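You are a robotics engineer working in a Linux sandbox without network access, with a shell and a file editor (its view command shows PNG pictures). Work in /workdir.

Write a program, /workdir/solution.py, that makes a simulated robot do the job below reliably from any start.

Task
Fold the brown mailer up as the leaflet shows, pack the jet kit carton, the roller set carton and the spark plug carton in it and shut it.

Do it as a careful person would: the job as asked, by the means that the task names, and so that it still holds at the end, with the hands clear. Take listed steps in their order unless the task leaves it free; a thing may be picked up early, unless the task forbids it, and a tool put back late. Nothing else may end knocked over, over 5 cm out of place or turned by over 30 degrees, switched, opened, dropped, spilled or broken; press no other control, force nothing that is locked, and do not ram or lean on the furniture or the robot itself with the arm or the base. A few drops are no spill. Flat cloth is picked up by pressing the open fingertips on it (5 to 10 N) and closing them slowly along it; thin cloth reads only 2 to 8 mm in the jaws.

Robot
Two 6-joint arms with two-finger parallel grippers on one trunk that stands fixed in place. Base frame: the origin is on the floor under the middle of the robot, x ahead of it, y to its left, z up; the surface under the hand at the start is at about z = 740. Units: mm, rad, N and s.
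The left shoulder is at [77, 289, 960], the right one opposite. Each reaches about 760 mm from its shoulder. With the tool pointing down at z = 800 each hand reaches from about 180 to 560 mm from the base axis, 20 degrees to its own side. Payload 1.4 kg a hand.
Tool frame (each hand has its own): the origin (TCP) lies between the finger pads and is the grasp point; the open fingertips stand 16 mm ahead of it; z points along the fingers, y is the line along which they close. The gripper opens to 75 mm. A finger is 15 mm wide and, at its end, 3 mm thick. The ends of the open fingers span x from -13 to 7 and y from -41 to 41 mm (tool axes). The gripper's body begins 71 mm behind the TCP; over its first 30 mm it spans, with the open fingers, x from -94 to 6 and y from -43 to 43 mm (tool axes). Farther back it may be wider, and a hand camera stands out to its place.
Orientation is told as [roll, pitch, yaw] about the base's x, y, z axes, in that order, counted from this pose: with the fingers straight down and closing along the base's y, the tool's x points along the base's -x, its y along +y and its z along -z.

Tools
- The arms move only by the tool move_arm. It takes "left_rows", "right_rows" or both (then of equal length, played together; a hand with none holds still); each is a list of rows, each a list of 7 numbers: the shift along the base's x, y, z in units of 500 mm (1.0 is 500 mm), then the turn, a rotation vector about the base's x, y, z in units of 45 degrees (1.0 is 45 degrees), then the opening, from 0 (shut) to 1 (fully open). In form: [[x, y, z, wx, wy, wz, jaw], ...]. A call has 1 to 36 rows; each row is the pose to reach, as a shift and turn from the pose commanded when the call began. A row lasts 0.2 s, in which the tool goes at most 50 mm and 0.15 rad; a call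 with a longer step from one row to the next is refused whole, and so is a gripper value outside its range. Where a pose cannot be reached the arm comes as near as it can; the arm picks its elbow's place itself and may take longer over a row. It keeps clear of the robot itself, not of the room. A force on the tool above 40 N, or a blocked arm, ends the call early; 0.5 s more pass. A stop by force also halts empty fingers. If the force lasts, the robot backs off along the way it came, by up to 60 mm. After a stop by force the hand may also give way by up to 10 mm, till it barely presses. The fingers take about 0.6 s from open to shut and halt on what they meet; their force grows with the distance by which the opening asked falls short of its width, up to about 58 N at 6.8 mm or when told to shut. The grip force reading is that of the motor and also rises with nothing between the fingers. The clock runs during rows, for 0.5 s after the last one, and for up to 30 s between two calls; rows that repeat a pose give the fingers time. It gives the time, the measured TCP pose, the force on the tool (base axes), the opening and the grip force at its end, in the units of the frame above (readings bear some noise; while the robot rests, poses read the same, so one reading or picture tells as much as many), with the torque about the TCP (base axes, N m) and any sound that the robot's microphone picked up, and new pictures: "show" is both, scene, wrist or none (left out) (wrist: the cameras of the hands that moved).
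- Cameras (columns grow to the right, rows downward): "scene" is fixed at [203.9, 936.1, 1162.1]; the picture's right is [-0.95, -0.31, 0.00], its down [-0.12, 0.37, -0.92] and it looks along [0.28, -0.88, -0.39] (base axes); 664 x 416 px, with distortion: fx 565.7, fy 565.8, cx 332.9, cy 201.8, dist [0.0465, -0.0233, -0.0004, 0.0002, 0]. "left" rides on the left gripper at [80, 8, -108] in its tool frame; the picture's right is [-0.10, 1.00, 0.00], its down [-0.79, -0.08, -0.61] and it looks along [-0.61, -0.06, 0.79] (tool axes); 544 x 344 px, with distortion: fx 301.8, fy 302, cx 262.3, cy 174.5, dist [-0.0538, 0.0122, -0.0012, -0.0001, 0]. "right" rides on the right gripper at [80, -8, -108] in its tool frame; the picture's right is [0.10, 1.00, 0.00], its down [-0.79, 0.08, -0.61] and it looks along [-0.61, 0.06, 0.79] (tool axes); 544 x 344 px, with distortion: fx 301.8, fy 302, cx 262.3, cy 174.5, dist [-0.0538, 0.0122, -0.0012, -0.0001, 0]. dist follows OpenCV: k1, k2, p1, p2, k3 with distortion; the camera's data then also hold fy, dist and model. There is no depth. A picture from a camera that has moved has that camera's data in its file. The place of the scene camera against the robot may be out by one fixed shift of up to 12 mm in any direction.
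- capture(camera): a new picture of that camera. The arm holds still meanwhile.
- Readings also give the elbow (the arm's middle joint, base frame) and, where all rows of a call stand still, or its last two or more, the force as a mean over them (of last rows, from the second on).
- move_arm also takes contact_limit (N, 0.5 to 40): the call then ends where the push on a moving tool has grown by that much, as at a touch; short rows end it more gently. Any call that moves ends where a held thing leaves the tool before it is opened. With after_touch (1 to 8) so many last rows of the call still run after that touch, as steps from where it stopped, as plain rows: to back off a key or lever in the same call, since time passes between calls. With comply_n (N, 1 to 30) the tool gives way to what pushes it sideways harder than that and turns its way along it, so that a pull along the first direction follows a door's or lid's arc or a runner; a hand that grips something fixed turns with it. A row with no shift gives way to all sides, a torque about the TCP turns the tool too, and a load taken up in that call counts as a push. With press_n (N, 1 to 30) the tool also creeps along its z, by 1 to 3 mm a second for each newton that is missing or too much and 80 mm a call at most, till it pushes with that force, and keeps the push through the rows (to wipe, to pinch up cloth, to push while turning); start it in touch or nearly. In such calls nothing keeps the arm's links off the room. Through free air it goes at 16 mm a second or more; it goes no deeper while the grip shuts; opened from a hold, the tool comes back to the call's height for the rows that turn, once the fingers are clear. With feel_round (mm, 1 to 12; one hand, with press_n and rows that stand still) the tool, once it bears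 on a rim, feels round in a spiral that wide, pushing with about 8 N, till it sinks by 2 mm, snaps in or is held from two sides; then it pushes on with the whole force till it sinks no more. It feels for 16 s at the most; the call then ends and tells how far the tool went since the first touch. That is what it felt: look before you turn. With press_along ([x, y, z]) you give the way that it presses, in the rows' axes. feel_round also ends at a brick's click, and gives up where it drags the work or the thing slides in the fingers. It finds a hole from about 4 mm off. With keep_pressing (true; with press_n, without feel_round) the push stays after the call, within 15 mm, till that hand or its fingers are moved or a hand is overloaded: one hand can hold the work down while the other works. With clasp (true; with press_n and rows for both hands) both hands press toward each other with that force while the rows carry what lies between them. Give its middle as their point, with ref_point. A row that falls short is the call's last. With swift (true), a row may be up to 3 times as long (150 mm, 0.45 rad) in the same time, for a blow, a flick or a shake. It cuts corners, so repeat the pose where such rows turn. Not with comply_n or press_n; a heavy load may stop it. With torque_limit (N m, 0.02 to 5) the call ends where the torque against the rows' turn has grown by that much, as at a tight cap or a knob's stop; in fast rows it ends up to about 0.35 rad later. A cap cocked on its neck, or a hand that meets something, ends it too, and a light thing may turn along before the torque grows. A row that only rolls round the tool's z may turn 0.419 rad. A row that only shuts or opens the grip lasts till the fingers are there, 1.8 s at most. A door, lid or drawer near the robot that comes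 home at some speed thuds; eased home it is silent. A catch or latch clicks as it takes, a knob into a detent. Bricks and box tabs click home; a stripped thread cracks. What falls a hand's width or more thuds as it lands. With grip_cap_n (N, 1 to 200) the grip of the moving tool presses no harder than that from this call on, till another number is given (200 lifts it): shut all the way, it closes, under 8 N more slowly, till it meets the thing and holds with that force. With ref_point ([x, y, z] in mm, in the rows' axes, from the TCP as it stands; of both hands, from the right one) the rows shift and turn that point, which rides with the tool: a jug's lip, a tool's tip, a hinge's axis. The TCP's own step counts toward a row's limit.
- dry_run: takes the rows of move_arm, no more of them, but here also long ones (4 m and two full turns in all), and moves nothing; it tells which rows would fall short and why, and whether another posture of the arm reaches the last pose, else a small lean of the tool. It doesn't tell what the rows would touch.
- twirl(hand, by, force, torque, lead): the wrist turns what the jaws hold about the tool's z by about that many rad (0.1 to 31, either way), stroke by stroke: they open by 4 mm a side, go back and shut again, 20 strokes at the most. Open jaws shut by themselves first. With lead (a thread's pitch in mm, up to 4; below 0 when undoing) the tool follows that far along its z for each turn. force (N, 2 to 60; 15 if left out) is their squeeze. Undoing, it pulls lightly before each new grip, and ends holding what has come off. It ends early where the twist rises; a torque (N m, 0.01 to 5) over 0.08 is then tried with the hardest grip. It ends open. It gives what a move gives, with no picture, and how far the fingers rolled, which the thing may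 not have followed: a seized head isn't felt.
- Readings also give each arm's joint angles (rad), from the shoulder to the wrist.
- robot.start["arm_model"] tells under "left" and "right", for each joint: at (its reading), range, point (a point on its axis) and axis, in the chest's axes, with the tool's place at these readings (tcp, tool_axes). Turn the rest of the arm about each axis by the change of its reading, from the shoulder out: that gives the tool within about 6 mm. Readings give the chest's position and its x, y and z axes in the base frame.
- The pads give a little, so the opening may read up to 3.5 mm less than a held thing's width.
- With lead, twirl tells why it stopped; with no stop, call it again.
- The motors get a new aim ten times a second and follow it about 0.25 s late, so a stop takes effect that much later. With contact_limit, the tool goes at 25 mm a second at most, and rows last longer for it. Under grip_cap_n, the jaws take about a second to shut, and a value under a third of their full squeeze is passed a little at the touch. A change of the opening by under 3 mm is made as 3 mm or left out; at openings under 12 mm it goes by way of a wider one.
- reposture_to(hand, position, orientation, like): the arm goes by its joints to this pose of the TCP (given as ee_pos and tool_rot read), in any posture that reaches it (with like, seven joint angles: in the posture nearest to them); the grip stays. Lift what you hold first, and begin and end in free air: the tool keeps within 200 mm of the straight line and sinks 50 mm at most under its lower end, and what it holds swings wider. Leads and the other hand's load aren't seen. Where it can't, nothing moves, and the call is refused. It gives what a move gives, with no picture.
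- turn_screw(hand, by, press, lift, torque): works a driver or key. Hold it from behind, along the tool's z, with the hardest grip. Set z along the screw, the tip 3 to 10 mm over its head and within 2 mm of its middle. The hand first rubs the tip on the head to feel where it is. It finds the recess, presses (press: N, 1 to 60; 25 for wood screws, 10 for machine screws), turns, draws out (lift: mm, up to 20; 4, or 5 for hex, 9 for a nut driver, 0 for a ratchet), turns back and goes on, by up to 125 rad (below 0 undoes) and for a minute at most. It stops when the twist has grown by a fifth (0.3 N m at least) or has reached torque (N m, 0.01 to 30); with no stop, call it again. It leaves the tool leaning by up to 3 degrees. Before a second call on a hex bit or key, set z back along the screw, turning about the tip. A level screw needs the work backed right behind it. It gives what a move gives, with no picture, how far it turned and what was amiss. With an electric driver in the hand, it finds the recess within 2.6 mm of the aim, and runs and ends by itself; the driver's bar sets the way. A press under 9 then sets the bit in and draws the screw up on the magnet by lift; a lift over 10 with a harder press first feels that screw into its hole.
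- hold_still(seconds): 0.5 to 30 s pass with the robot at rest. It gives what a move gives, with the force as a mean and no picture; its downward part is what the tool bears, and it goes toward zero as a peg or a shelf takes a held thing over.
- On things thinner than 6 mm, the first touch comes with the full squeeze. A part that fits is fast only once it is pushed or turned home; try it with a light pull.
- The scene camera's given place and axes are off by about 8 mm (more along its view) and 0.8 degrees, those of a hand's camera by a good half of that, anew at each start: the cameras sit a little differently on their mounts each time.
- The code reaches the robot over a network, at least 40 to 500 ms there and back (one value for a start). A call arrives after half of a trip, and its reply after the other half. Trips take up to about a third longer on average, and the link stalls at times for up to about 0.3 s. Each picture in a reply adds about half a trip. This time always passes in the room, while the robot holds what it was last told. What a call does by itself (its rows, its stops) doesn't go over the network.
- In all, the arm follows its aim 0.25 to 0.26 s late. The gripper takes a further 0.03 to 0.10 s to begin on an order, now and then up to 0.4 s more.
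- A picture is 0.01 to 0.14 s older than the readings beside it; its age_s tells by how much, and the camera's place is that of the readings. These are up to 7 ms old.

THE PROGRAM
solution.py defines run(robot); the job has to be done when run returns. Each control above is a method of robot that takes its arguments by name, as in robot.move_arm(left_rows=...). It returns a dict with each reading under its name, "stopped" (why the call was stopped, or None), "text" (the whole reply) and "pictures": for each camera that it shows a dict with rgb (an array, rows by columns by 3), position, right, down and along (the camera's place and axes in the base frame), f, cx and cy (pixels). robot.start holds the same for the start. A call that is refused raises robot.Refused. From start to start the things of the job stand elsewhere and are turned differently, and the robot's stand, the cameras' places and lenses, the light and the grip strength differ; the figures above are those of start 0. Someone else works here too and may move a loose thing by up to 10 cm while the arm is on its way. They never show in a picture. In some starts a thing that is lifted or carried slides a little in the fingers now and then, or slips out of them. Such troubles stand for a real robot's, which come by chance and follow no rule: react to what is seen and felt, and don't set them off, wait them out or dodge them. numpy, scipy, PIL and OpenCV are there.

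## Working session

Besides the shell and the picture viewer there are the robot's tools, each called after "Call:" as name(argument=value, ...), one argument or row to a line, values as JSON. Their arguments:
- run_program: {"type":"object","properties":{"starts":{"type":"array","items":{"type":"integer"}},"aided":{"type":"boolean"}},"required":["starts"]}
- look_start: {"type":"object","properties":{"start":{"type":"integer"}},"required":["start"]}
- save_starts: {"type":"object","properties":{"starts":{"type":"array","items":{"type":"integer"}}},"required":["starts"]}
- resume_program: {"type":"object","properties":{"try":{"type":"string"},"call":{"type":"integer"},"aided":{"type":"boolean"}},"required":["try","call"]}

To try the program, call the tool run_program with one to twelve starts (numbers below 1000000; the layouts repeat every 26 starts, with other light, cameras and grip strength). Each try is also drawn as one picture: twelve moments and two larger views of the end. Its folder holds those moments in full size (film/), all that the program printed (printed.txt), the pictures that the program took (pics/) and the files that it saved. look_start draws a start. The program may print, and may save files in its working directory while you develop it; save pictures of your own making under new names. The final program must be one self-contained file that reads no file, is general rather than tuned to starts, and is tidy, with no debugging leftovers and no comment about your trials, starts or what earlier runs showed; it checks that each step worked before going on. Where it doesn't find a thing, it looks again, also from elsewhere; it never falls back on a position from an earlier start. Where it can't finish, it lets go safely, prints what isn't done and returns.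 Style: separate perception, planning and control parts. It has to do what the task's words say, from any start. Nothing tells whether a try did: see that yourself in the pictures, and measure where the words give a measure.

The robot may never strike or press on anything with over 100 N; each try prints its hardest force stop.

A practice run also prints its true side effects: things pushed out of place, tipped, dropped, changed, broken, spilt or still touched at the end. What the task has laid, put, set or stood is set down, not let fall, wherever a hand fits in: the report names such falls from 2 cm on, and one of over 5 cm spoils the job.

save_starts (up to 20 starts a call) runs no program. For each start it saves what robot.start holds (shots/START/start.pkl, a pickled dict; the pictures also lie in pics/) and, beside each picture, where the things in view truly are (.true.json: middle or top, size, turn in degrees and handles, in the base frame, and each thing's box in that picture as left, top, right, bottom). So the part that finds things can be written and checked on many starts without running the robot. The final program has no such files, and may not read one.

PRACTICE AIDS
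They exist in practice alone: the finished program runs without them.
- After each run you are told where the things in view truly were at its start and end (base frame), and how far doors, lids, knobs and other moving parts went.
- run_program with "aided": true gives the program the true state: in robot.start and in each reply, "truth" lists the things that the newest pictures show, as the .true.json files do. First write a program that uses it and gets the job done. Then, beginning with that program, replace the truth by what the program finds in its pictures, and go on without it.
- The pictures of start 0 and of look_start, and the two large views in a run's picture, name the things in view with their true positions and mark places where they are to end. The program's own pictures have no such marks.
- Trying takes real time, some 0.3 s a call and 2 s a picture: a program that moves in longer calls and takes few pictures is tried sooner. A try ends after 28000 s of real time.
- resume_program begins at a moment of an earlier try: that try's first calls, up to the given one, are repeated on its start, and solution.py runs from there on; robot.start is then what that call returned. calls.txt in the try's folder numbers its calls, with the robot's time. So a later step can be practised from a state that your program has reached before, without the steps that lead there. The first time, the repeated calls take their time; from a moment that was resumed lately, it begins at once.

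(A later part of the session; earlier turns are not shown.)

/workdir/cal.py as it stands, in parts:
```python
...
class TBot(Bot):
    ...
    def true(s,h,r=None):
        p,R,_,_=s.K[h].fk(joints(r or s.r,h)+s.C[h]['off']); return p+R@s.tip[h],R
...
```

```bash
cd /workdir && cat src/85_pack.py harness.py mock.py tools.py build.py solution.py
```

```text
class Packer(Skill):
    """Moves cartons about the table and into the box."""

    GRIP_FORCE = 10

    def choose_grip(self, carton, pitches):
        """The cost, hand, yaw and pitch of the easiest grip."""
        options = []
        for name, arm in self.motion.arms.items():
            crossing = max(0, -SIGN[name] * unplace(self.scout.mailer.pose, place(carton.pose, UP))[1]) / 40
            for rank, pitch in enumerate(pitches):
                cost, yaw = carton_grip(arm, self.scout.table, carton, pitch)
                options.append((cost + crossing + 0.5 * rank, name, yaw, pitch))
        return min(options)

    def in_box(self, carton):
        u, v, _ = np.abs(unplace(self.scout.mailer.pose, place(carton.pose, UP)))
        return u < 61 and v < 100

    def pick_up(self, name, pitches):
        """Takes a carton after a last close look at it; returns the hand and its pitch."""
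        scout, motion = self.scout, self.motion
        for _ in range(4):
            carton = scout.cartons[name]
            _, hand, yaw, pitch = self.choose_grip(carton, pitches)
            grip = Way(place(carton.pose, vec(0, 0, carton.floor + 6)), grip_axes(yaw, pitch), FULL_GAP, 0 * UP)
            motion.reach({hand: grip.backed(60).shifted(0, 0, 80)})
            motion.move({hand: [grip.backed(60).shifted(0, 0, 20)]})
            seen = find_carton([scout.capture(hand)], scout.colours, name, carton.floor)
            if seen and np.abs(np.r_[seen.pose[:2] - carton.pose[:2], wrap(seen.pose[2] - yaw, 180)]).max() < 20:
                break
            motion.move({hand: [grip.backed(60).shifted(0, 0, 90)]})
            scout.cartons[name] = seen or scout.search_carton(name)
        else:
            raise Trouble(f"the {name} carton keeps moving")
        scout.cartons[name] = seen
        width = seen.size[1]
        grip = Way(place(seen.pose, vec(0, 0, seen.floor + 6)), grip_axes(yaw + wrap(seen.pose[2] - yaw, 180), pitch),
                   min(width + 22, FULL_GAP), 0 * UP)
        motion.move({hand: [grip.shifted(0, 0, 28), grip]}, step=14)
        motion.move({hand: [grip.opened(0)] * 4}, grip_cap_n=self.GRIP_FORCE)
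        print("grip", name, hand, pitch, motion.opening(hand))
        if abs(motion.opening(hand) - width) > 6:
            raise Trouble(f"the hand missed the {name} carton")
        motion.move({hand: [grip.opened(0).shifted(0, 0, 30)]}, step=15, carrying=True)
        return hand, pitch

    def set_aside(self, name, keep_clear):
        """Moves a carton to a free, handy place."""
        scout, motion = self.scout, self.motion
        pitches = (30, 15, 45, 0, 55)
        others = [carton.footprint() for carton in scout.cartons.values() if carton.name != name]
        hand = self.choose_grip(scout.cartons[name], pitches)[1]
        spot = free_spot(motion.arms[hand], scout.table, scout.cartons[name], keep_clear + others)
        if spot is None:
            raise Trouble(f"there is no free place for the {name} carton")
        hand, pitch = self.pick_up(name, pitches)
        down = Way(place(spot.pose, vec(0, 0, 5)), grip_axes(spot.pose[2], pitch), 0, 0 * UP)
        motion.reach({hand: down.shifted(0, 0, 36)}, carrying=True)
        motion.move({hand: [down, down.pushing(0, 0, -2)]}, step=8, carrying=True)
        free = down.opened(min(spot.size[1] + 20, FULL_GAP))
        motion.move({hand: [free] * 3 + [free.shifted(0, 0, 40), free.backed(60).shifted(0, 0, 60)]}, grip_cap_n=200)
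        scout.cartons[name] = spot
        scout.cartons[name] = find_carton([scout.capture(hand)], scout.colours, name) or scout.search_carton(name)

    def pack(self, name):
        """Sets a carton down in the box and nudges it to its side."""
        hand, pitch = self.pick_up(name, (30, 35, 25))
        stance = self.stance(hand)
        width = self.scout.cartons[name].size[1]
        slot = -SIGN[hand] * CARTONS[name].slot
        down = Way(vec(3, 36 * slot, CARD + 5), hand_axes(0, -pitch), 0)
        stance.reach(down._replace(at=vec(-15, -190, 45)), carrying=True)
        stance.move([down._replace(at=vec(-15, -175, 100)), down.shifted(-8, 0, 92), down.shifted(0, 0, 70)],
                    carrying=True)
        stance.move([down, down.pushing(0, 0, -2)], step=10, carrying=True)
        free = down.opened(width + 8)
        stance.move([free] * 3, grip_cap_n=200)
        if slot:
            free = Way(down.at + vec(0, 19 * slot, 7), rot_x(12 * slot) @ down.axes, free.gap)
            stance.move([free.pushing(0, 0.5 * slot, 0), free.shifted(0, -4 * slot, 0)], step=4)
            free = free.shifted(0, -4 * slot, 0)
        stance.move([free.shifted(0, -5 * slot, 25), free.shifted(-15, -15 * slot, 110)], step=20)


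def toward_lid(angle):
    """The direction of a panel that hangs on the upright back wall, folded by angle in all."""
    return vec(-sind(angle), 0, cosd(angle))


class LidCloser(Skill):
    """Creases the lid's tuck and wings and shuts the lid."""

    LID = 119.5

    def hinge(self, v):
        """A point on the lid's hinge."""
        return on_flap((61.5, v), -FRONT, 73.2, self.angle["back wall"])[0]

    def lid_lean(self):
        return self.angle["lid"] + self.angle["back wall"] - 90

    @staticmethod
    def on_front_wall(gap, height=50):
        return Way(vec(-61.5 - 0.035 * height, 62 + 0.4 * (height - 50), height), hand_axes(-90, 0, 22), gap)

    def grip_front_wall(self, stance):
        stance.reach(hold=self.on_front_wall(38, 125))
        stance.move(hold=[self.on_front_wall(38)], step=20)
        stance.move(hold=[self.on_front_wall(0)] * 4 + [self.on_front_wall(0).pushing(0, 0, -14)])

    def release_front_wall(self, stance):
        stance.move(hold=[self.on_front_wall(0)] + [self.on_front_wall(38)] * 4 + [self.on_front_wall(38, 125)], step=20)
        stance.move(hold=[self.on_front_wall(38, 150).shifted(-10, 90, 0)])

    def crease_tuck(self, top):
        """Grips the tuck and turns it about its crease, leaning the lid back as it goes."""
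        stance = self.stance("right")
        start = vec(self.lid_lean(), self.angle["tuck"])

        def on_tuck(lid, tuck, gap=0, force=0.0):
            at = self.hinge(-52) + self.LID * toward_lid(lid) + 30 * toward_lid(lid + tuck)
            return Way(at, rot_y(-lid - tuck) @ hand_axes(90, 0, -45), gap, -force * toward_lid(lid + 90))

        self.grip_front_wall(stance)
        stance.reach(on_tuck(*start, 45).backed(95))
        stance.move([on_tuck(*start, 45)], step=25)
        stance.move([on_tuck(*start)] * 3)
        stance.move([on_tuck(*state, 0, 2.8) for state in np.linspace(start, (-30, top), 24)])
        self.motion.pause(6)
        stance.move([on_tuck(*state) for state in np.linspace((-30, top), (-12, 70), 8)])
        free = on_tuck(-12, 70, 38)
        stance.move([free] * 4 + [free.backed(100)])
        self.release_front_wall(stance)

    def crease_wing(self, side, pinch):
        """Swings a wing round the lid's edge with one finger and pinches it against the lid."""
        stance, z = self.stance(side), 120
        hinge = self.hinge(0)
        u = hinge[0] - (z - hinge[2]) * np.tan(np.radians(self.lid_lean()))
        axes = hand_axes(-90, 0, -42)

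        def behind(angle):
            along, opening = vec(-sind(angle), -cosd(angle), 0), vec(cosd(angle), -sind(angle), 0)
            turned = rot_z(np.interp(angle, [0, 60], [15, 0])) @ axes
            at = (vec(u - np.interp(angle, [0, 15, 70, 110], [0, 10, 10, 0]), -92.3, z)
                  + np.interp(angle, [90, 135], [46, 38]) * along + np.interp(angle, [45, 90], [6, 2]) * opening)
            gap = np.interp(angle, [0, 90, 135], [20, 65, 40])
            return Way(at + turned[:, 1] * gap / 2, turned, gap,
                       -opening * np.interp(angle, [40, 100, 135], [3.5, 2.5, 1]))

        def astride(gap):
            return Way(vec(u + CARD / 2 - min(gap, 30) / 2, -55, z), axes, gap)

        self.grip_front_wall(stance)
        ready = behind(0).relaxed().shifted(18, 0, 0)
        stance.reach(ready._replace(at=vec(-10, -200, 140)))
        stance.move([ready.shifted(0, -50, 0), ready])
        for first in (0, 45, 90):
            stance.move([behind(angle) for angle in np.linspace(first, first + 45, 7)], step=8)
        stance.move([astride(gap) for gap in np.linspace(36, pinch, 7)])
        self.motion.pause(6)
        free = astride(FULL_GAP)
        stance.move([astride(gap) for gap in (20, 30, 45, 60)] + [free] * 2)
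        stance.move([free.shifted(0, -75, 10), free.shifted(-50, -140, 60)], step=20)
        self.release_front_wall(stance)

    def shut(self):
        """Leads the tuck down behind the front wall with one finger, then presses the lid with the other."""
        stance, hinge = self.stance("right"), self.hinge(-25)
        anchor = Way(vec(-10, 101, 75), hand_axes(0, -15, 28), 0)

        def on_tuck(lid, tuck):
            axes = rot_y(min(-3, 90 - lid - tuck / 2)) @ hand_axes(90, 0, -30)
            tuck_folding, lid_folding = toward_lid(lid + tuck + 90), toward_lid(lid + 90)
            at = hinge + self.LID * toward_lid(lid) + 40 * toward_lid(lid + tuck) - 2 * tuck_folding
            gap = ((at - hinge) @ lid_folding + CARD / 2) / (axes[:, 1] @ lid_folding)
            gap = np.clip(gap + np.interp(lid, [30, 60], [25, 6]), 0, FULL_GAP)
            tuck_force = 4 * np.clip((tuck - 59) / 42, 0, 1)
            lid_force = max(0, 170 - tuck_force * (40 + self.LID * cosd(tuck))) / 85 * (lid > 10)
            return Way(at - axes[:, 1] * gap / 2, axes, gap, tuck_force * tuck_folding + lid_force * lid_folding)

        def on_lid(lid, force):
            axes = rot_y(-12) @ hand_axes(90, 0, -30)
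            return Way(hinge + radius * toward_lid(lid) + axes[:, 1] * 32, axes, 64, force * toward_lid(lid + 90))

        states = [(self.lid_lean(), self.angle["tuck"])]
        states += [state for state in ((12, 85), (30, 100), (48, 112), (62, 112), (72, 106))
                   if state[0] > min(states[0][0] + 5, 60)]
        path = [on_tuck(*state) for a, b in zip(states, states[1:]) for state in np.linspace(a, b, 7)[1:]]
        radius = np.linalg.norm(path[-1].at - path[-1].axes[:, 1] * path[-1].gap / 2 - hinge)
        ready = on_tuck(*states[0]).relaxed().opened(64)
        stance.reach(ready.shifted(-20, -110, 40), anchor.shifted(-20, 40, 55))
        self.press(stance, anchor, 15)
        stance.move([ready.shifted(0, -70, 40), ready.shifted(0, 0, 30)])
        stance.sweep(path, stride=2)
        stance.sweep([on_lid(lid, 2.5) for lid in np.linspace(72, 88, 6)], stride=1)
        stance.move([on_lid(90, 4)] * 3 + [on_lid(90, 8)] * 2, step=6)
        self.motion.pause(6)
        stance.move([on_lid(90, 0), on_lid(90, 0).shifted(-20, -40, 110)], step=10)
        self.unpress(stance, anchor)


"""dev wrapper: logging of calls, views and truth"""
import sys,pickle,time,traceback,resource,os
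os.environ['OPENBLAS_NUM_THREADS']='1'
import numpy as np, main as M
np.set_printoptions(precision=1,suppress=True,linewidth=200)
class Spy:
    def __init__(s,robot):
        s.robot=robot; s.start=robot.start; s.Refused=robot.Refused; s.calls=0; s.truth={}; s.said=0; s.last=robot.start; s.note(robot.start)
    def note(s,r):
        for t in r.get('truth',[]): s.truth[t['name'].replace('brown mailer ','').replace('lid wing','wing').replace(' flap','')]=dict(t,call=s.calls)
    def __getattr__(s,n):
        def f(**k):
            r=getattr(s.robot,n)(**k); s.calls+=1; s.note(r); s.last=r
            for l in r['text'].split('\n'):
                if n=='move_arm' and l and not l.startswith(('left_','right_','chest','time','left joints','right joints')) and 'left the tool' not in l:
                    s.said+=1
                    if s.said<9: print(' >',s.calls,l.replace('approached as far as the arm can','')[:110])
            return r
        return f
LOG=dict(moves=[],views=[])
def patch(cls,name):
    def deco(f):
        old=getattr(cls,name); setattr(cls,name,lambda *a,**k:f(old,*a,**k))
    return deco
@patch(M.Motion,'play')
def _(old,s,plans):
    try: old(s,plans)
    finally: LOG['moves'].append(dict(call=s.robot.calls,plans={h:np.array([np.r_[a,g] for a,g in r],'f4') for h,r in plans.items()},r={k:v for k,v in s.reading.items() if k not in('pictures','text')},text=s.reading['text'][-200:],goal={h:tuple(s.hands[h].goal) for h in M.HANDS},true={h:tuple(s.where(h)) for h in M.HANDS}))
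@patch(M.Scout,'capture')
def _(old,s,cam):
    v=old(s,cam); spy=s.motion.robot; pic=dict(spy.last['pictures'][cam]); pic['rgb']=M.cv2.imencode('.png',pic['rgb'])[1]
    with open('views.pkl','ab') as f: pickle.dump(dict(call=spy.calls,cam=cam,pic=pic,eye=v.eye,axes=v.axes,joints=v.joints,hidden=M.cv2.imencode('.png',v.hidden)[1],truth=dict(spy.truth),tag=getattr(s,'tag',''),q={h:s.motion.joints(h) for h in M.HANDS}),f)
    return v
def guard(robot,f):
    spy=Spy(robot)
    try: f(spy)
    except Exception: print(traceback.format_exc()[-500:])
    pickle.dump(LOG,open('log.pkl','wb'))
    print('t',spy.last.get('time'),'calls',spy.calls,'cpu',round(time.process_time()),'MB',resource.getrusage(0).ru_maxrss//1024)
"""kinematics-only stand-in that draws a flat blank: python3 mock.py START"""
import sys,pickle,os,io,contextlib,runpy,json
from main import *
import main as M
class Mock:
    class Refused(Exception): pass
    def __init__(s,n):
        s.start=pickle.load(open(f'shots/{n}/start.pkl','rb')); s.r=dict(s.start); s.A={h:Arm(s.start,h) for h in HANDS}; s.c={h:a.read_pose(s.start) for h,a in s.A.items()}; s.n=0
        for a in s.A.values(): a.MARGIN=(0,0)
        s.T={t['name']:t for c in('scene','left','right') for t in json.load(open(f'shots/{n}/pics/000_{c}.true.json'))['things']}
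        m=s.T['brown mailer']; s.pose=vec(*m['centre'][:2],m['yaw']+90); s.start['truth']=s.r['truth']=list(s.T.values())
    def move_arm(s,left_rows=None,right_rows=None,**kw):
        r=dict(s.r); r['text']=''; r['stopped']=None; s.n+=1
        assert not(left_rows and right_rows) or len(left_rows)==len(right_rows)
        for h,rows in(('left',left_rows),('right',right_rows)):
            if not rows: continue
            assert 1<=len(rows)<=36
            p0,Q0=s.c[h]; q=s.A[h].joints(r); pp,RR=p0,Q0
            for w in rows:
                p=p0+500*np.array(w[:3]); R=rot(np.array(w[3:6])*np.pi/4)@Q0
                assert np.linalg.norm(p-pp)<=50 and np.linalg.norm(rotvec(R@RR.T))<=.15 and 0<=w[6]<=1
                q,e=s.A[h].inverse(p,R,np.zeros(3),q); pp,RR=p,R
                if e>3: r['text']+=f'{h} MOCK out of reach {e:.0f} {q}\n'
            s.c[h]=(p,R); r[h+'_ee_pos']=p; r[h+'_tool_rot']=Rotation.from_matrix(R@DOWNWARD).as_euler('xyz')
            r[h+'_joint angles']=np.insert(q,2,0); r[h+'_opening']=75*w[6]
        r['time']+=.8+.2*len(left_rows or right_rows); s.r=r; return r
    def capture(s,camera):
        p=dict(s.start['pictures'][camera])
        if camera!='scene':
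            v=View(camera,p,*s.A[camera].camera(s.A[camera].joints(s.r))); im=np.full_like(p['rgb'],110)
            P=np.vstack([np.linspace(a,b,8) for a,b in zip(OUTLINE,np.roll(OUTLINE,-1,0))])
            cv2.fillPoly(im,[(np.clip(v.project(place(s.pose,at_height(P,3)))[0],-3000,3000)*16).astype('i4')],(170,140,100),cv2.LINE_AA,4); p['rgb']=im
        return dict(s.r,pictures={camera:p})
    def hold_still(s,seconds): s.r['time']+=seconds; return s.r
if __name__=='__main__':
    m=Mock(sys.argv[1]); os.chdir('tmp'); runpy.run_path('../solution.py')['run'](m); os.system('rm -f views.pkl')
import sys,pickle,glob; sys.path.insert(0,'/workdir')
from main import *
import main as M
np.set_printoptions(precision=1,suppress=True,linewidth=200)
def log(run): return pickle.load(open(f'/workdir/runs/{run}/log.pkl','rb'))
def views(run):
    out=[]
    with open(f'/workdir/runs/{run}/views.pkl','rb') as f:
        while True:
            try: d=pickle.load(f)
            except EOFError: return out
            d['pic']['rgb']=cv2.imdecode(d['pic']['rgb'],1)
            if 'r' not in d: d['r']={**{h+'_joint angles':np.insert(d['joints'] if h==d['cam'] else d['q'][h],2,0) for h in HANDS},'left_opening':75,'right_opening':75}
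            v=View(d['cam'],dict(d['r'],pictures={d['cam']:d['pic']})); v.d=d; out.append(v)
def runs(p): return [r.split('/')[-1] for r in sorted(glob.glob(f'/workdir/runs/{p}*'))]
def montage(ims,n,f='/workdir/tmp/a.png'):
    h=max(i.shape[0] for i in ims); w=max(i.shape[1] for i in ims); ims=[cv2.copyMakeBorder(i,0,h-i.shape[0],0,w-i.shape[1],0) for i in ims]
    ims+=[0*ims[0]]*(-len(ims)%n); cv2.imwrite(f,np.vstack([np.hstack(ims[i:i+n]) for i in range(0,len(ims),n)])[...,::-1])
def calviews(run):
    L=log(run); return L,[v.register(L['arms'],L['scene']) for v in views(run)]
import glob
open('main.py','w').write(''.join(open(f).read() for f in sorted(glob.glob('src/*.py'))).rstrip()+'\n')
import sys; sys.path.insert(0,'/workdir')
from harness import *
def job(robot):
    s=M.Scout(M.Motion(robot)); s.survey(); LOG['arms']=s.arms; LOG['pose']=s.mailer.pose; LOG['scene']=s.scene_camera
def run(robot): guard(robot,job)
```

```bash
cd /workdir && cat x.py && cat geo.py && python3 -c "
import json
d=json.load(open('shots/6/pics/000_scene.true.json'))
print(d.keys())
for t in d['things'][:16]: print(t)
" | cut -c1-420
```

```text
"""dev experiment layer"""
from geo import *
Z=np.array([0,0,1.])
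class X(TBot):
    def __init__(s,robot,n,resume=None):
        super().__init__(robot,n); s.A={}; s.states=[]; s.worst=99
        if resume:
            S=pickle.load(open(f'/workdir/runs/{resume}/state.pkl','rb'))
            st=[x for x in S if abs(x['time']-s.r['time'])<.6]
            st=min(st,key=lambda x:abs(x['time']-s.r['time']))
            for k in('cmd','jaw','tip','F','q','goal','T','b','B','o'): setattr(s,k,st[k])
        s.see()
    def see(s):
        super().see()
        s.A={''.join(w[0] for w in n.split()):t['now'] for n,t in s.T.items() if 'now' in t}
    def mv(s,*a,**k):
        import copy
        r=super().mv(*a,**k)
        s.states.append(copy.deepcopy(dict(time=s.r['time'],**{k:getattr(s,k) for k in('cmd','jaw','tip','F','q','goal','T','b','B','o')})))
        g=handgap(s.K,{h:joints(s.r,h)+s.C[h]['off'] for h in SH},{h:75*s.jaw[h] for h in SH})
        if g<(8 if type(s.robot).__name__=='Mock' else 0): print('  GAP! hands',round(g),'call',len(s.states))
        return r
    def wait(s,t,**k):
        for _ in range(int(np.ceil(t/7))): s.go(left=[(None,)]*int(min(t,7)*5),**k)
        s.mv(left=[(None,None,s.jaw['left'],s.F['left'])])
    def done(s): s.save('log.pkl'); pickle.dump(s.states,open('state.pkl','wb'))
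    def an(s,*n): return ' '.join(f"{k}{s.A.get(k,np.nan):.0f}" for k in n)
    def pose_(s): return np.round(s.b,1).tolist()+[s.T['brown mailer']['tilt']]
    def wp(s,p,R,jaw,F=(0,0,0)): return (s.W(p),s.B@R,jaw,s.B@np.array(F,float))
    def clr(s,h,lim=6):
        p,R=s.true(h); p=p-R@s.tip[h]; return clearance(s.loc(p),s.B.T@R,s.r[h+'_opening'],s.A,h,lim)
def flapR(er,yaw,lean,pitch=0):
    """rear leans outward (er) by lean, and toward the camera side by pitch"""
    er=np.array([*er[:2],0.]); return rv(np.cross(Z,er)*np.radians(lean))@Rz(yaw)@R0@Ry(-pitch)
def onarc(O,er,r,a,back=0):
    er=np.array([*er[:2],0.]); a=np.radians(a); d=er*np.cos(a)+Z*np.sin(a); n=-er*np.sin(a)+Z*np.cos(a)
    return np.array([*O[:2],1.5])+r*d-back*n,d,n
class Side:
    """steps written for the right side (worker = right hand), mirrored for s=+1"""
    def __init__(s,b,sg):
        s.b=b; s.M=np.diag([1.,-sg,1]); s.w,s.h=('right','left') if sg<0 else('left','right'); s.c=s.w[0]; s.freeze()
    def freeze(s): s.B,s.o=s.b.B,s.b.o
    def cv(s,W): return W and [(s.o+s.B@s.M@np.array(w[0],float),s.B@s.M@w[1]@s.M,w[2],s.B@s.M@np.array(w[3] if len(w)>3 else(0,0,0),float)) for w in W]
    def mv(s,w=None,h=None,**k): return s.b.mv(**{s.w:s.cv(w),s.h:s.cv(h)},**k)
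    def use(s,who,x=0,y=0,z=16): s.b.use(getattr(s,who),*(s.M@[x,y,z]))
    def at(s,who='w'): return s.M@s.B.T@(s.b.true(getattr(s,who))[0]-s.o)
    def rep(s,t,*n,who='w'):
        b=s.b; h=getattr(s,who); Q=s.M@s.B.T; f=lambda x:','.join('%.0f'%y for y in x)
        print(t,b.an(*[x.replace('*',s.c) for x in n]),'@',f(b.pose_()),'F',f(Q@b.r[h+'_ft_force']),'e',f(Q@(b.true(h)[0]-b.goal[h][0])),*[f'{k[0]}:{n}{d[0]}/{d[1]}' for k in SH for n,d in b.clr(k,3).items() if d[1]>22 and b.pose_()[3]<3])
def fake(b,x,y,yaw):
    if type(b.robot).__name__!='Mock': return
    for t in b.r['truth']:
        t.pop('pivot',0)
        if t['name']=='brown mailer': t['centre']=[x,y,741]; t[[k for k in t if k in('yaw','turn','turned')][0]]=yaw-90
    b.see()
def jmv(S,who,w):
    b=S.b; h=getattr(S,who); p,R,j,_=S.cv([w])[0]; k=b.K[h]; off=b.C[h]['off']; best=None
    for roll in(0,1.5,-1.5):
        q=k.at.copy(); q[5]=roll; q,e=k.ik(p-R@b.tip[h],R,q)
        if best is None or e<best[1]: best=(q,e)
    if best[1]>2: print('IK! jmv',best)
    b.mv(**{h:[(x+Q@b.tip[h],Q,j) for x,Q in jpath(k,b.q[h]+off,best[0],.09)]})
def sweep(S,path,n=2,cap=6,rep=None,I=None):
    I=np.zeros(3) if I is None else I
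    for i in range(0,len(path),n):
        P=path[i:i+n]
        for k in range(3):
            S.mv(w=[(*w[:3],np.array(w[3])+I) for w in (P if k==0 else P[-1:])],step=8)
            e=P[-1][0]-S.at(); I=I+.15*e; I*=min(1,cap/np.linalg.norm(I))
            if np.linalg.norm(e)<5: break
        if rep and (i//n)%3==2: S.rep(I.round(1),*rep)
    return I
"""dev: hand and blank models, distances, drawing"""
from cal import *
from scipy.spatial import ConvexHull
def box(x,y,z): return np.array([(a,b,c) for a in x for b in y for c in z],float)
SEC=[(0,-6,3),(16,-20,6),(28,-31,10),(46,-50,16),(66,-76,26),(80,-94,27)]
def handparts(gap,h='left'):
    """convex pieces in the tool frame, origin TCP"""
    P=[]
    for s in(1,-1):
        for (d0,x0,t0),(d1,x1,t1) in zip(SEC,SEC[1:]):
            P.append(np.vstack([box((x0,6),(s*gap/2,s*(gap/2+t0)),(16-d0,)),box((x1,6),(s*gap/2,s*(gap/2+t1)),(16-d1,))]))
    P.append(box((-94,6),(-43,43),(-64,-101)))
    P.append(box((-78,-10),(-34,34),(-101,-215)))
    cy=8 if h=='left' else -8
    P.append(box((-10,85),(cy-6,cy+6),(-117,-128)))
    P.append(box((72,102),(cy-14,cy+14),(-105,-136)))
    return P
def wire(P):
    H=ConvexHull(P); E={}
    for s,eq in zip(H.simplices,H.equations):
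        for a,b in((0,1),(1,2),(0,2)): E.setdefault(tuple(sorted((s[a],s[b]))),[]).append(eq)
    return [P[list(k)] for k,v in E.items() if abs(v[0][:3]@v[1][:3])<.999]

def sym(h): h=np.array(h,float); return np.vstack([h,h[::-1]*[1,-1]])
def flipv(p,s): return np.array(p,float)*[1,s]
EAR=np.array([(65,100),(132,100),(129.8,131.8),(116,156.8),(68.4,156.8),(65,151.7)])
PAN={'base':(None,None,None,sym([(-61.5,103.3),(61.5,103.3)])),
 'fw':('base',(-61.5,0),(-1,0),sym([(-133.7,100),(-61.5,100)])),
 'bw':('base',(61.5,0),(1,0),sym([(61.5,100),(134.7,100)])),
 'l':('bw',(134.7,0),(1,0),sym([(134.7,92.3),(254.2,92.3)])),
 'tf':('l',(254.2,0),(1,0),sym([(254.2,87.5),(301.3,87.2),(314,80),(320.5,66.9)]))}
for c,s in(('l',1),('r',-1)):
    PAN[c+'fe']=('fw',(0,s*100),(0,s),EAR*[-1,s]); PAN[c+'be']=('bw',(0,s*100),(0,s),EAR*[1,s])
    PAN[c+'ow']=('base',(0,s*103.3),(0,s),flipv([(-63,103.3),(63,103.3),(63,176.3),(-63,176.3)],s))
    PAN[c+'wt']=(c+'ow',(0,s*176.3),(0,s),flipv([(-59,176.3),(59,176.3),(59,183.1),(-59,183.1)],s))
    PAN[c+'iw']=(c+'wt',(0,s*183.1),(0,s),flipv([(-59,183.1),(59,183.1),(55.9,253.5),(-55.9,253.5)],s))
    PAN[c+'lw']=('l',(0,s*92.3),(0,s),flipv([(137.5,92.3),(246.7,92.3),(224.5,155.5),(186.8,155.5),(169,143.3),(154,129.7),(143.1,115.4)],s))
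def frames(A):
    T={}
    for n,(par,o,d,_) in PAN.items():
        if par is None: T[n]=(np.eye(3),np.zeros(3)); continue
        o=np.array([*o,1.5]); r=rv(np.cross([*d,0],[0,0,1])*np.radians(A.get(n,0))); R,t=T[par]; T[n]=(R@r,t+R@(o-r@o))
    return T
EQ={n:ConvexHull(v[3]).equations for n,v in PAN.items()}
_S={}
def handpts(gap,h):
    k=(round(gap),h)
    if k not in _S:
        out=[]
        for P in handparts(gap,h):
            for a,b in wire(P): out+=list(np.linspace(a,b,int(np.linalg.norm(a-b)/2.5)+2))
            H=ConvexHull(P); rg=np.random.default_rng(0)
            for t in H.simplices:
                a,b,c=P[t]; n=int(np.linalg.norm(np.cross(b-a,c-a))/60); w=rg.dirichlet([1,1,1],n); out+=list(w@P[t])
        _S[k]=np.array(out)
    return _S[k]
def clearance(p,R,gap,A,h='left',lim=15):
    """p = TCP in the blank frame; returns panels nearer than lim, with the distance of the nearest hand point behind the tip"""
    L=handpts(gap,h); X=L@R.T+p; out={}
    i=X[:,2].argmin()
    if X[i,2]<lim: out['table']=(round(X[i,2]),round(16-L[i,2]))
    for n,(Q,t) in frames(A).items():
        x=(X-t)@Q; d2=np.maximum((x[:,:2]@EQ[n][:,:2].T+EQ[n][:,2]).max(1),0); d=np.hypot(d2,x[:,2]-1.5)-1.5; i=d.argmin()
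        if d[i]<lim: out[n]=(round(d[i]),round(16-L[i,2]))
    return out
def armballs(k,q):
    p,R,P,A=k.fk(q); out=[]
    for a,b,r in((P[1],P[2],42),(P[2],P[3],40),(P[3],P[5]-R[:,2]*40,42)):
        out+=[(*x,r) for x in np.linspace(a,b,10)]
    return np.array(out)
def handgap(K,q,gap):
    from scipy.spatial import cKDTree
    X={};Bl={}
    for h in SH:
        p,R,_,_=K[h].fk(q[h]); X[h]=handpts(gap[h],h)[::4]@R.T+p; Bl[h]=armballs(K[h],q[h])
    d=cKDTree(X['left']).query(X['right'])[0].min()
    for a,b in(('left','right'),('right','left')):
        d=min(d,(cKDTree(X[a]).query(Bl[b][:,:3])[0]-Bl[b][:,3]).min())
    a,b=Bl['left'],Bl['right']
    return min(d,(np.linalg.norm(a[:,None,:3]-b[None,:,:3],axis=2)-a[:,None,3]-b[None,:,3]).min())
dict_keys(['time_s', 'things'])
{'name': 'brown mailer', 'centre': [373.0, 85.0, 741.0], 'size': [206.0, 123.0, 3.0], 'yaw': -98.0, 'tilt': 0, 'foot_top_z': [740.0, 743.0], 'box': [330, 245, 464, 299]}
{'name': 'jet kit carton', 'centre': [424.0, 412.0, 748.0], 'size': [70.0, 46.0, 17.0], 'yaw': 46.0, 'tilt': 0, 'foot_top_z': [740.0, 757.0], 'box': [213, 320, 278, 358]}
{'name': 'brown mailer inside', 'top': [377.0, 85.0, 743.0], 'size': [162.0, 96.0], 'yaw': -98.0}
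{'name': 'roller set carton', 'centre': [499.0, -298.0, 749.0], 'size': [62.0, 44.0, 19.0], 'yaw': 95.0, 'tilt': 0, 'foot_top_z': [740.0, 759.0], 'box': [405, 197, 432, 213]}
{'name': 'spark plug carton', 'centre': [353.0, -313.0, 750.0], 'size': [84.0, 24.0, 21.0], 'yaw': 102.0, 'tilt': 0, 'foot_top_z': [740.0, 761.0], 'box': [476, 202, 492, 222]}
{'name': 'brown mailer right inner wall', 'centre': [344.0, -132.0, 741.0], 'handles': [[340.0, -160.0, 741.0]], 'moves': 'turns', 'axis': [-0.99, 0.13, 0.0], 'pivot': [349.0, -96.0, 741.0], 'now': 0.0, 'shut_open': [90.0, 0.0], 'box': [424, 227, 496, 248]}
{'name': 'brown mailer front wall', 'centre': [276.0, 98.0, 741.0], 'moves': 'turns', 'axis': [0.13, 0.99, 0.0], 'pivot': [312.0, 94.0, 741.0], 'now': 0.0, 'shut_open': [90.0, 0.0], 'box': [398, 260, 494, 312]}
{'name': 'brown mailer right wall top', 'centre': [349.0, -93.0, 741.0], 'moves': 'turns', 'axis': [-0.99, 0.13, 0.0], 'pivot': [350.0, -89.0, 741.0], 'now': 0.0, 'shut_open': [90.0, 0.0], 'box': [423, 235, 482, 249]}
{'name': 'brown mailer right outer wall', 'centre': [355.0, -53.0, 741.0], 'moves': 'turns', 'axis': [-0.99, 0.13, 0.0], 'pivot': [359.0, -17.0, 741.0], 'now': 0.0, 'shut_open': [90.0, 0.0], 'box': [401, 236, 483, 260]}
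{'name': 'brown mailer right front ear', 'centre': [260.0, -28.0, 741.0], 'handles': [[261.0, -50.0, 741.0]], 'moves': 'turns', 'axis': [-0.99, 0.13, 0.0], 'pivot': [262.0, 0.0, 741.0], 'now': -0.0, 'shut_open': [90.0, 0.0], 'box': [464, 252, 503, 267]}
{'name': 'brown mailer left front ear', 'centre': [295.0, 225.0, 741.0], 'handles': [[301.0, 246.0, 741.0]], 'moves': 'turns', 'axis': [0.99, -0.13, 0.0], 'pivot': [289.0, 198.0, 741.0], 'now': -0.0, 'shut_open': [90.0, 0.0], 'box': [379, 297, 443, 323]}
{'name': 'brown mailer left outer wall', 'centre': [392.0, 224.0, 741.0], 'moves': 'turns', 'axis': [0.99, -0.13, 0.0], 'pivot': [387.0, 188.0, 741.0], 'now': 0.0, 'shut_open': [90.0, 0.0], 'box': [297, 277, 397, 317]}
{'name': 'brown mailer right back ear', 'centre': [452.0, -54.0, 741.0], 'handles': [[445.0, -75.0, 741.0]], 'moves': 'turns', 'axis': [-0.99, 0.13, 0.0], 'pivot': [458.0, -27.0, 741.0], 'now': 0.0, 'shut_open': [90.0, 0.0], 'box': [368, 232, 413, 246]}
{'name': 'brown mailer back wall', 'centre': [471.0, 72.0, 741.0], 'moves': 'turns', 'axis': [-0.13, -0.99, 0.0], 'pivot': [434.0, 77.0, 741.0], 'now': -0.0, 'shut_open': [90.0, 0.0], 'box': [296, 237, 399, 277]}
{'name': 'brown mailer left wall top', 'centre': [397.0, 264.0, 741.0], 'moves': 'turns', 'axis': [0.99, -0.13, 0.0], 'pivot': [397.0, 260.0, 741.0], 'now': 0.0, 'shut_open': [90.0, 0.0], 'box': [297, 292, 365, 316]}
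{'name': 'brown mailer left back ear', 'centre': [486.0, 199.0, 741.0], 'handles': [[485.0, 221.0, 741.0]], 'moves': 'turns', 'axis': [0.99, -0.13, 0.0], 'pivot': [485.0, 171.0, 741.0], 'now': 0.0, 'shut_open': [90.0, 0.0], 'box': [279, 266, 329, 288]}
```

```bash
cd /workdir && cat steps.py && cat tmp/close_exp.py
```

```text
from x import *
def front_wall(b,sg=-1):
    S=Side(b,sg); S.use('w',0,37.5); S.use('h')
    v=-60; H=ori(-25,0,38); hu,hv=92,v+50; HP=(hu,hv,2); N=-20; er=(-1,0); ro=lambda l:flapR(er,90,l)
    S.mv(h=[((hu,hv+40,70),H,0)],w=[((-130,-150,110),ori(45),1)])
    S.mv(h=[((hu,hv,8),H,0)],w=[((-141,v-40,60),ro(4),1),((-141,v,60),ro(4),1)])
    S.mv(h=[(HP,H,0),(HP,H,0,(0,0,N))],step=8)
    for lean,co,deep,top,push in((3.5,-.4,0,23,6),(15,.25,7,44,4.5)):
        R=ro(lean)
        S.mv(w=[((-143,v,30),R,1),((-141,v,9),R,1)]); S.mv(w=[((-139,v,-1),R,1,(0,0,-6))],step=8)
        def w(a,f=1):
            p,d,n=onarc((61.5,v),er,191,a+deep*.3,2.5); t=a+min(a/2,7); return(p-deep*Z,ro(lean+co*t),1,f*push*np.array([np.cos(np.radians(t)),0,-np.sin(np.radians(t))]))
        S.mv(h=[(HP,H,0,(3-push,0,N))],w=[((-131,v,-1),R,1,(push,0,-6))]*2+[w(0)]*3,step=4)
        S.mv(w=[w(a) for a in np.arange(0,top+.1,1.)],step=4); S.rep('lift','bw','fw'); b.wait(4)
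        low=max(top*.3,4); x=w(low,0)
        S.mv(w=[w(a) for a in np.arange(top,top*.65,-2)]+[x,(x[0]+[-22,0,0],R,1)],step=8); S.mv(h=[(HP,H,0,(0,0,N))]); S.rep('rest','bw','fw')
    R=ro(25)
    S.mv(h=[(HP,H,0),((hu,hv,45),H,0)],w=[((-140,v,30),R,1),((-125,v,6),R,1),((-110,v,4),R,1),((-110,v,-1),R,1,(1,0,-4))],step=10); S.rep('free','bw')
    H=ori(-20,5,34); hu,hv=28,20; HP=(hu,hv,2)
    S.mv(h=[((hu,hv,45),H,0),((hu,hv,20),H,0)]); S.mv(h=[(HP,H,0),(HP,H,0,(0,0,-22))],step=4); S.rep('pressed','bw','fw')
    def w(a,jaw,f=1):
        lean=np.interp(a,[110,130],[25,20]); R=ro(lean); p,d,n=onarc((-61.5,v),er,72,a,1.5)
        return(p+17*(R[:,2] if a<90-lean else -d),R,jaw,f*(4*n-d*np.interp(a,[30,70],[3,0])))
    S.mv(w=[w(a,1) for a in np.arange(25,91,5)],step=8); R=ro(18)
    S.mv(w=[((-130,v,45),R,1),((-130,v,80),R,1)],step=15); S.use('w',0,-3)
    S.mv(w=[((-125,v,80),R,0)]*2+[((-120,v,40),R,0)],step=15); S.rep('half','fw')
    S.mv(w=[w(a,0) for a in np.arange(55,151,5)],step=8); p,R,_,n=w(148,0,.25)
    S.mv(w=[(p,R,0,16*unit(n-Z))]*3); b.wait(7); S.rep('over','fw','rfe')
    S.mv(w=[w(a,0,0) for a in(140,120,100,70)]+[((-90,v,110),R,0)],step=10); S.mv(h=[(HP,H,0)]); S.rep('rest','fw','rfe','bw')
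    S.mv(h=[((hu,hv,30),H,0),((hu,hv+50,110),H,0)])
def front_ear(b,sg,top=152):
    S=Side(b,sg); S.use('w'); S.use('h')
    def g(a,jaw,r=50,F=(0,0,0)):
        p,d,n=onarc((-61.5,62),(-1,0),r,a); return(p+[0,(r-50)*.4,0],Ry(a-90)@ori(-90,0,22),jaw,F)
    def w(e,z=35,f=0,back=4.5):
        t=np.radians(e); d=np.array([np.sin(t),-np.cos(t),0]); n=np.array([np.cos(t),np.sin(t),0])
        return (np.array([-63,-100,z])+43*d-back*n,flapR(-n,max(e-90,-70),18),0,f*n)
    S.mv(w=[((-60,-170,120),ori(0),0)],h=[g(87,.5,115)])
    S.mv(w=[w(0,95,0,30),w(0,35,0,30)],h=[g(87,.5)],step=20)
    S.mv(h=[g(87,0)]*4+[g(83,0,50,(0,0,-4))],step=8); S.rep('grip','fw',who='h'); print(b.r[S.h+'_opening'])
    for a,c in((0,45),(45,90),(90,120),(120,top)):
        S.mv(w=[w(e,35,1.5) for e in np.linspace(a,c,6)],step=8); S.rep(c,'fw','*fe')
    b.wait(7); S.rep('held','fw','*fe')
    S.mv(w=[w(e) for e in np.linspace(top,60,8)],step=10); S.mv(w=[w(60,100)],h=[g(92,0)]); S.rep('rest','fw','*fe')
    S.mv(h=[g(90,.5)]*3+[g(90,.5,115)],step=20); S.rep('free','fw')
def back_ear(b,sg,top=158,bw=15):
    S=Side(b,sg); S.use('w',0,-37.5); S.use('h')
    H=ori(-30,0,36); hu,hv=-15,45; HP=(hu,hv,2); er=(0,-1); u=103; O=(u,-100)
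    ro=lambda lean:Ry(-14)@flapR(er,0,lean); R=ro(30); up=Z*(u-61.5)*np.tan(np.radians(bw))
    S.mv(h=[((hu+15,hv,120),H,0),((hu+8,hv,30),H,0)],w=[((u-60,-190,130),R,1),((u,-172,12),R,1)])
    S.mv(h=[(HP,H,0),(HP,H,0,(0,0,-18))],step=6); S.mv(w=[((u,-166,0),R,1,(0,0,-4))],step=6)
    S.mv(w=[((u,-152,0),R,1,(0,3.5,-3))]*2,step=4); S.rep('under','*be','bw')
    def w(a,f=1):
        lean=np.interp(a,[0,60,90,150],[30,40,40,20]); R=ro(lean); p,d,n=onarc(O,er,56,a,1.5); deep=np.interp(a,[0,50],[6,13])
        p=p+deep*(R[:,2] if a<90-lean else -d)
        return(p+up*np.interp(a,[90,150],[1.2,.5]),R,1,f*(1.5*n-d*np.interp(a,[20,60],[3.5,0])))
    for a,c in((0,25),(25,50),(50,90),(90,120),(120,top)):
        S.mv(w=[w(e) for e in np.linspace(a,c,6)],step=8); S.rep(c,'*be','bw')
    b.wait(7); S.rep('held','*be')
    p=w(70)[0]; S.mv(w=[w(e,0) for e in np.linspace(top,70,8)]+[(p+[-20,-15,60],ro(30),1)],step=10); S.mv(h=[(HP,H,0)]); S.rep('rest','*be','bw')
    S.mv(h=[((hu,hv,30),H,0),((hu,hv+10,110),H,0)])
def eargrip(a,pitch,jaw,out=0,F=(0,0,0),up=0,r=46,s=28):
    t=np.radians(a); R=ori(0,-pitch,0)
    return(np.array([61.5+r*np.cos(t)-s*np.sin(t),-100,up+1.5+r*np.sin(t)+s*np.cos(t)])-out*R[:,2],R,jaw,F)
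def roll_poses(u=-8):
    ro=lambda lean,pitch:flapR((0,-1),0,lean,pitch)
    def rise(a):
        p,d,n=onarc((u,-103.3),(0,-1),np.interp(a,[0,50],[138,128]),a,np.interp(a,[0,50],[0,4]))
        return(p,ro(50,np.interp(a,[0,30],[10,25])),0,n*np.interp(a,[0,15],[0,1]))
    def over(f):
        t=np.radians(f); n=np.array([0,np.cos(t),-np.sin(t)])
        p=np.array([u,-101.5,75])+50*np.array([0,np.sin(t),np.cos(t)])-n*np.interp(f,[0,90,135],[5,2,0])
        R=ro(np.interp(f,[0,30,90,135],[50,50,30,0]),25); gap=np.interp(f,[0,30,60,90,135],[0,45,68,64,40])
        return(p-R[:,1]*gap/2,R,gap/75,n*np.interp(f,[90,135],[2,0]))
    return rise,over,lambda z,jaw:((u,-100,z),ro(0,25),jaw)
def roll(S,q=0):
    rise,over,_=roll_poses(); N=('*ow','*wt','*iw','fw','bw'); R=flapR((0,-1),0,0,25); b=S.b
    S.mv(w=[rise(x) for x in np.linspace(0,90,19)]+[over(x) for x in np.linspace(0,135,19)],step=12); S.rep('over',*N)
    pinch=lambda z,gap:((-8,-104.8+max(gap,10)/2,z),R,gap/75)
    S.mv(w=[pinch(30,36),pinch(10,36)],step=6); S.rep('deep',*N)
    S.mv(w=[pinch(10,30),(pinch(10,14)[0],R,28/75)]); S.mv(w=[(pinch(10,14)[0],R,0)]*2); S.rep('shut',*N)
    S.mv(w=[((-8,-100,14),R,.4)]*3+[((-30,-100,120),R,.4)]); S.rep('open',*N)
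def frontgrip(S,on):
    g=lambda jaw,r=50,F=(0,0,0):((-61.5-r*.035,62+(r-50)*.4,r),ori(-90,0,22),jaw,F)
    if on: S.mv(h=[g(.5,125)]); S.mv(h=[g(.5)],step=20); S.mv(h=[g(0)]*4+[g(0,50,(0,0,-12))])
    else: S.mv(h=[g(0)]+[g(.5)]*4+[g(.5,125)],step=20)
def wing(S,gap1=13,uh=65.5,z=120):
    def w(e,gap=None):
        t=np.radians(e); d=np.array([-np.sin(t),-np.cos(t),0]); m=np.array([np.cos(t),-np.sin(t),0])
        R=Rz(np.interp(e,[0,60],[15,0]))@ori(-90,0,-42); P=np.array([uh-np.interp(e,[0,15,70,110],[0,10,10,0]),-92.3,z])+np.interp(e,[90,135],[46,38])*d+m*np.interp(e,[45,90],[6,2])
        gap=gap or np.interp(e,[0,90,135],[20,65,40])
        return(P+R[:,1]*gap/2,R,gap/75,-m*np.interp(e,[40,100,135],[3.5,2.5,1]))
    p,R,j,_=w(0); N=('*lw','l','bw')
    S.mv(w=[((-10,-190,130),R,j),(p+[18,-50,0],R,j),(p+[18,0,0],R,j)])
    for a,c in((0,45),(45,90),(90,135)): S.mv(w=[w(e) for e in np.linspace(a,c,7)],step=8); S.rep(c,*N)
    R=ori(-90,0,-42); pin=lambda g,out=0,F=(0,0,0):(np.array([uh+1.5-min(g,30)/2,-55,z])-out*R[:,2],R,g/75,F)
    S.mv(w=[pin(g) for g in np.linspace(36,gap1,7)]); S.rep('pinch',*N); print(S.b.r[S.w+'_opening'],S.b.r[S.w+'_grip_force'])
    return pin
def unwing(S,pin):
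    S.mv(w=[pin(g) for g in(20,30,45,60,75)]); p,R,j,_=pin(75); S.mv(w=[(p+[0,-75,10],R,j),(p+[-40,-130,80],R,j)],step=20); S.rep('rest','*lw','l','tf')
def straddle(l,t,gap,lean,f=0,r=45,v=-35,back=2,uh=64):
    dr=lambda a:np.array([-np.sin(np.radians(a)),0,np.cos(np.radians(a))])
    n=dr(l+t+90); P=np.array([uh,v,74.7])+119.5*dr(l)+r*dr(l+t)-back*n; R=Ry(lean)@ori(90,0,-30)
    return(P-R[:,1]*gap/2,R,gap/75,f*n)
def tuckgrip(l,t,jaw,out=0,f=0,uh=61.5):
    dr=lambda a:np.array([-np.sin(np.radians(a)),0,np.cos(np.radians(a))])
    R=Ry(-(l+t))@ori(90,0,-45); P=np.array([uh,-52,74.7])+119.5*dr(l)+30*dr(l+t)
    return(P-out*R[:,2],R,jaw,-f*dr(l+90))
import sys; sys.path.insert(0,'/workdir')
from steps import *
def run(robot):
    b=X(robot,6,'051_start6'); T=Side(b,-1); N=('l','tf','llw','rlw','fw','bw')
    dr=lambda a:np.array([-np.sin(np.radians(a)),0,np.cos(np.radians(a))]); O=np.array([62,-25,74.7])
    def st(l,t,r=40):
        lean=min(-3,90-l-t/2); R=Ry(lean)@ori(90,0,-30); n=dr(l+t+90); P=O+119.5*dr(l)+r*dr(l+t)-2*n; m=dr(l+90)
        gap=np.clip(((P-O)@m+1.5)/(R[:,1]@m)+np.interp(l,[30,60],[25,2]),0,75); Ft=4*np.clip((t-59)/42,0,1); Fl=max(0,(170-Ft*(r+119.5*np.cos(np.radians(t))))/85)*(l>10)
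        return(P-R[:,1]*gap/2,R,gap/75,Ft*n+Fl*m)
    p,R,j,_=st(-2,59)
    T.mv(w=[(p+[-50,-110,20],None or Ry(-30)@ori(90,0,-35),.7),(p+[0,-70,40],R,.85),(p+[0,0,30],R,.85)])
    P=np.array([(-2,59),(12,85),(30,100),(48,112),(62,112),(72,106)])
    I=sweep(T,[st(*x) for a,c in zip(P,P[1:]) for x in np.linspace(a,c,7)[1:]],rep=N)
    p,R,j,_=st(72,106); A=p-R[:,1]*j*37.5; s=np.linalg.norm(A-O)
    def top(l,gap,F): Q=Ry(-12)@ori(90,0,-30); return(O+s*dr(l)+Q[:,1]*gap/2,Q,gap/75,F*dr(l+90))
    sweep(T,[top(l,62,2.5) for l in np.linspace(72,88,6)],1,rep=N)
    for F in(4,8): T.mv(w=[top(90,65,F)]*2,step=6); T.rep(F,*N)
    b.wait(6); p,Q,j,_=top(90,65,0); T.mv(w=[(p,Q,j),(p+[-20,-40,110],Q,j)],step=10); T.rep('free',*N); b.wait(20); T.rep('later',*N)
    b.done()
```

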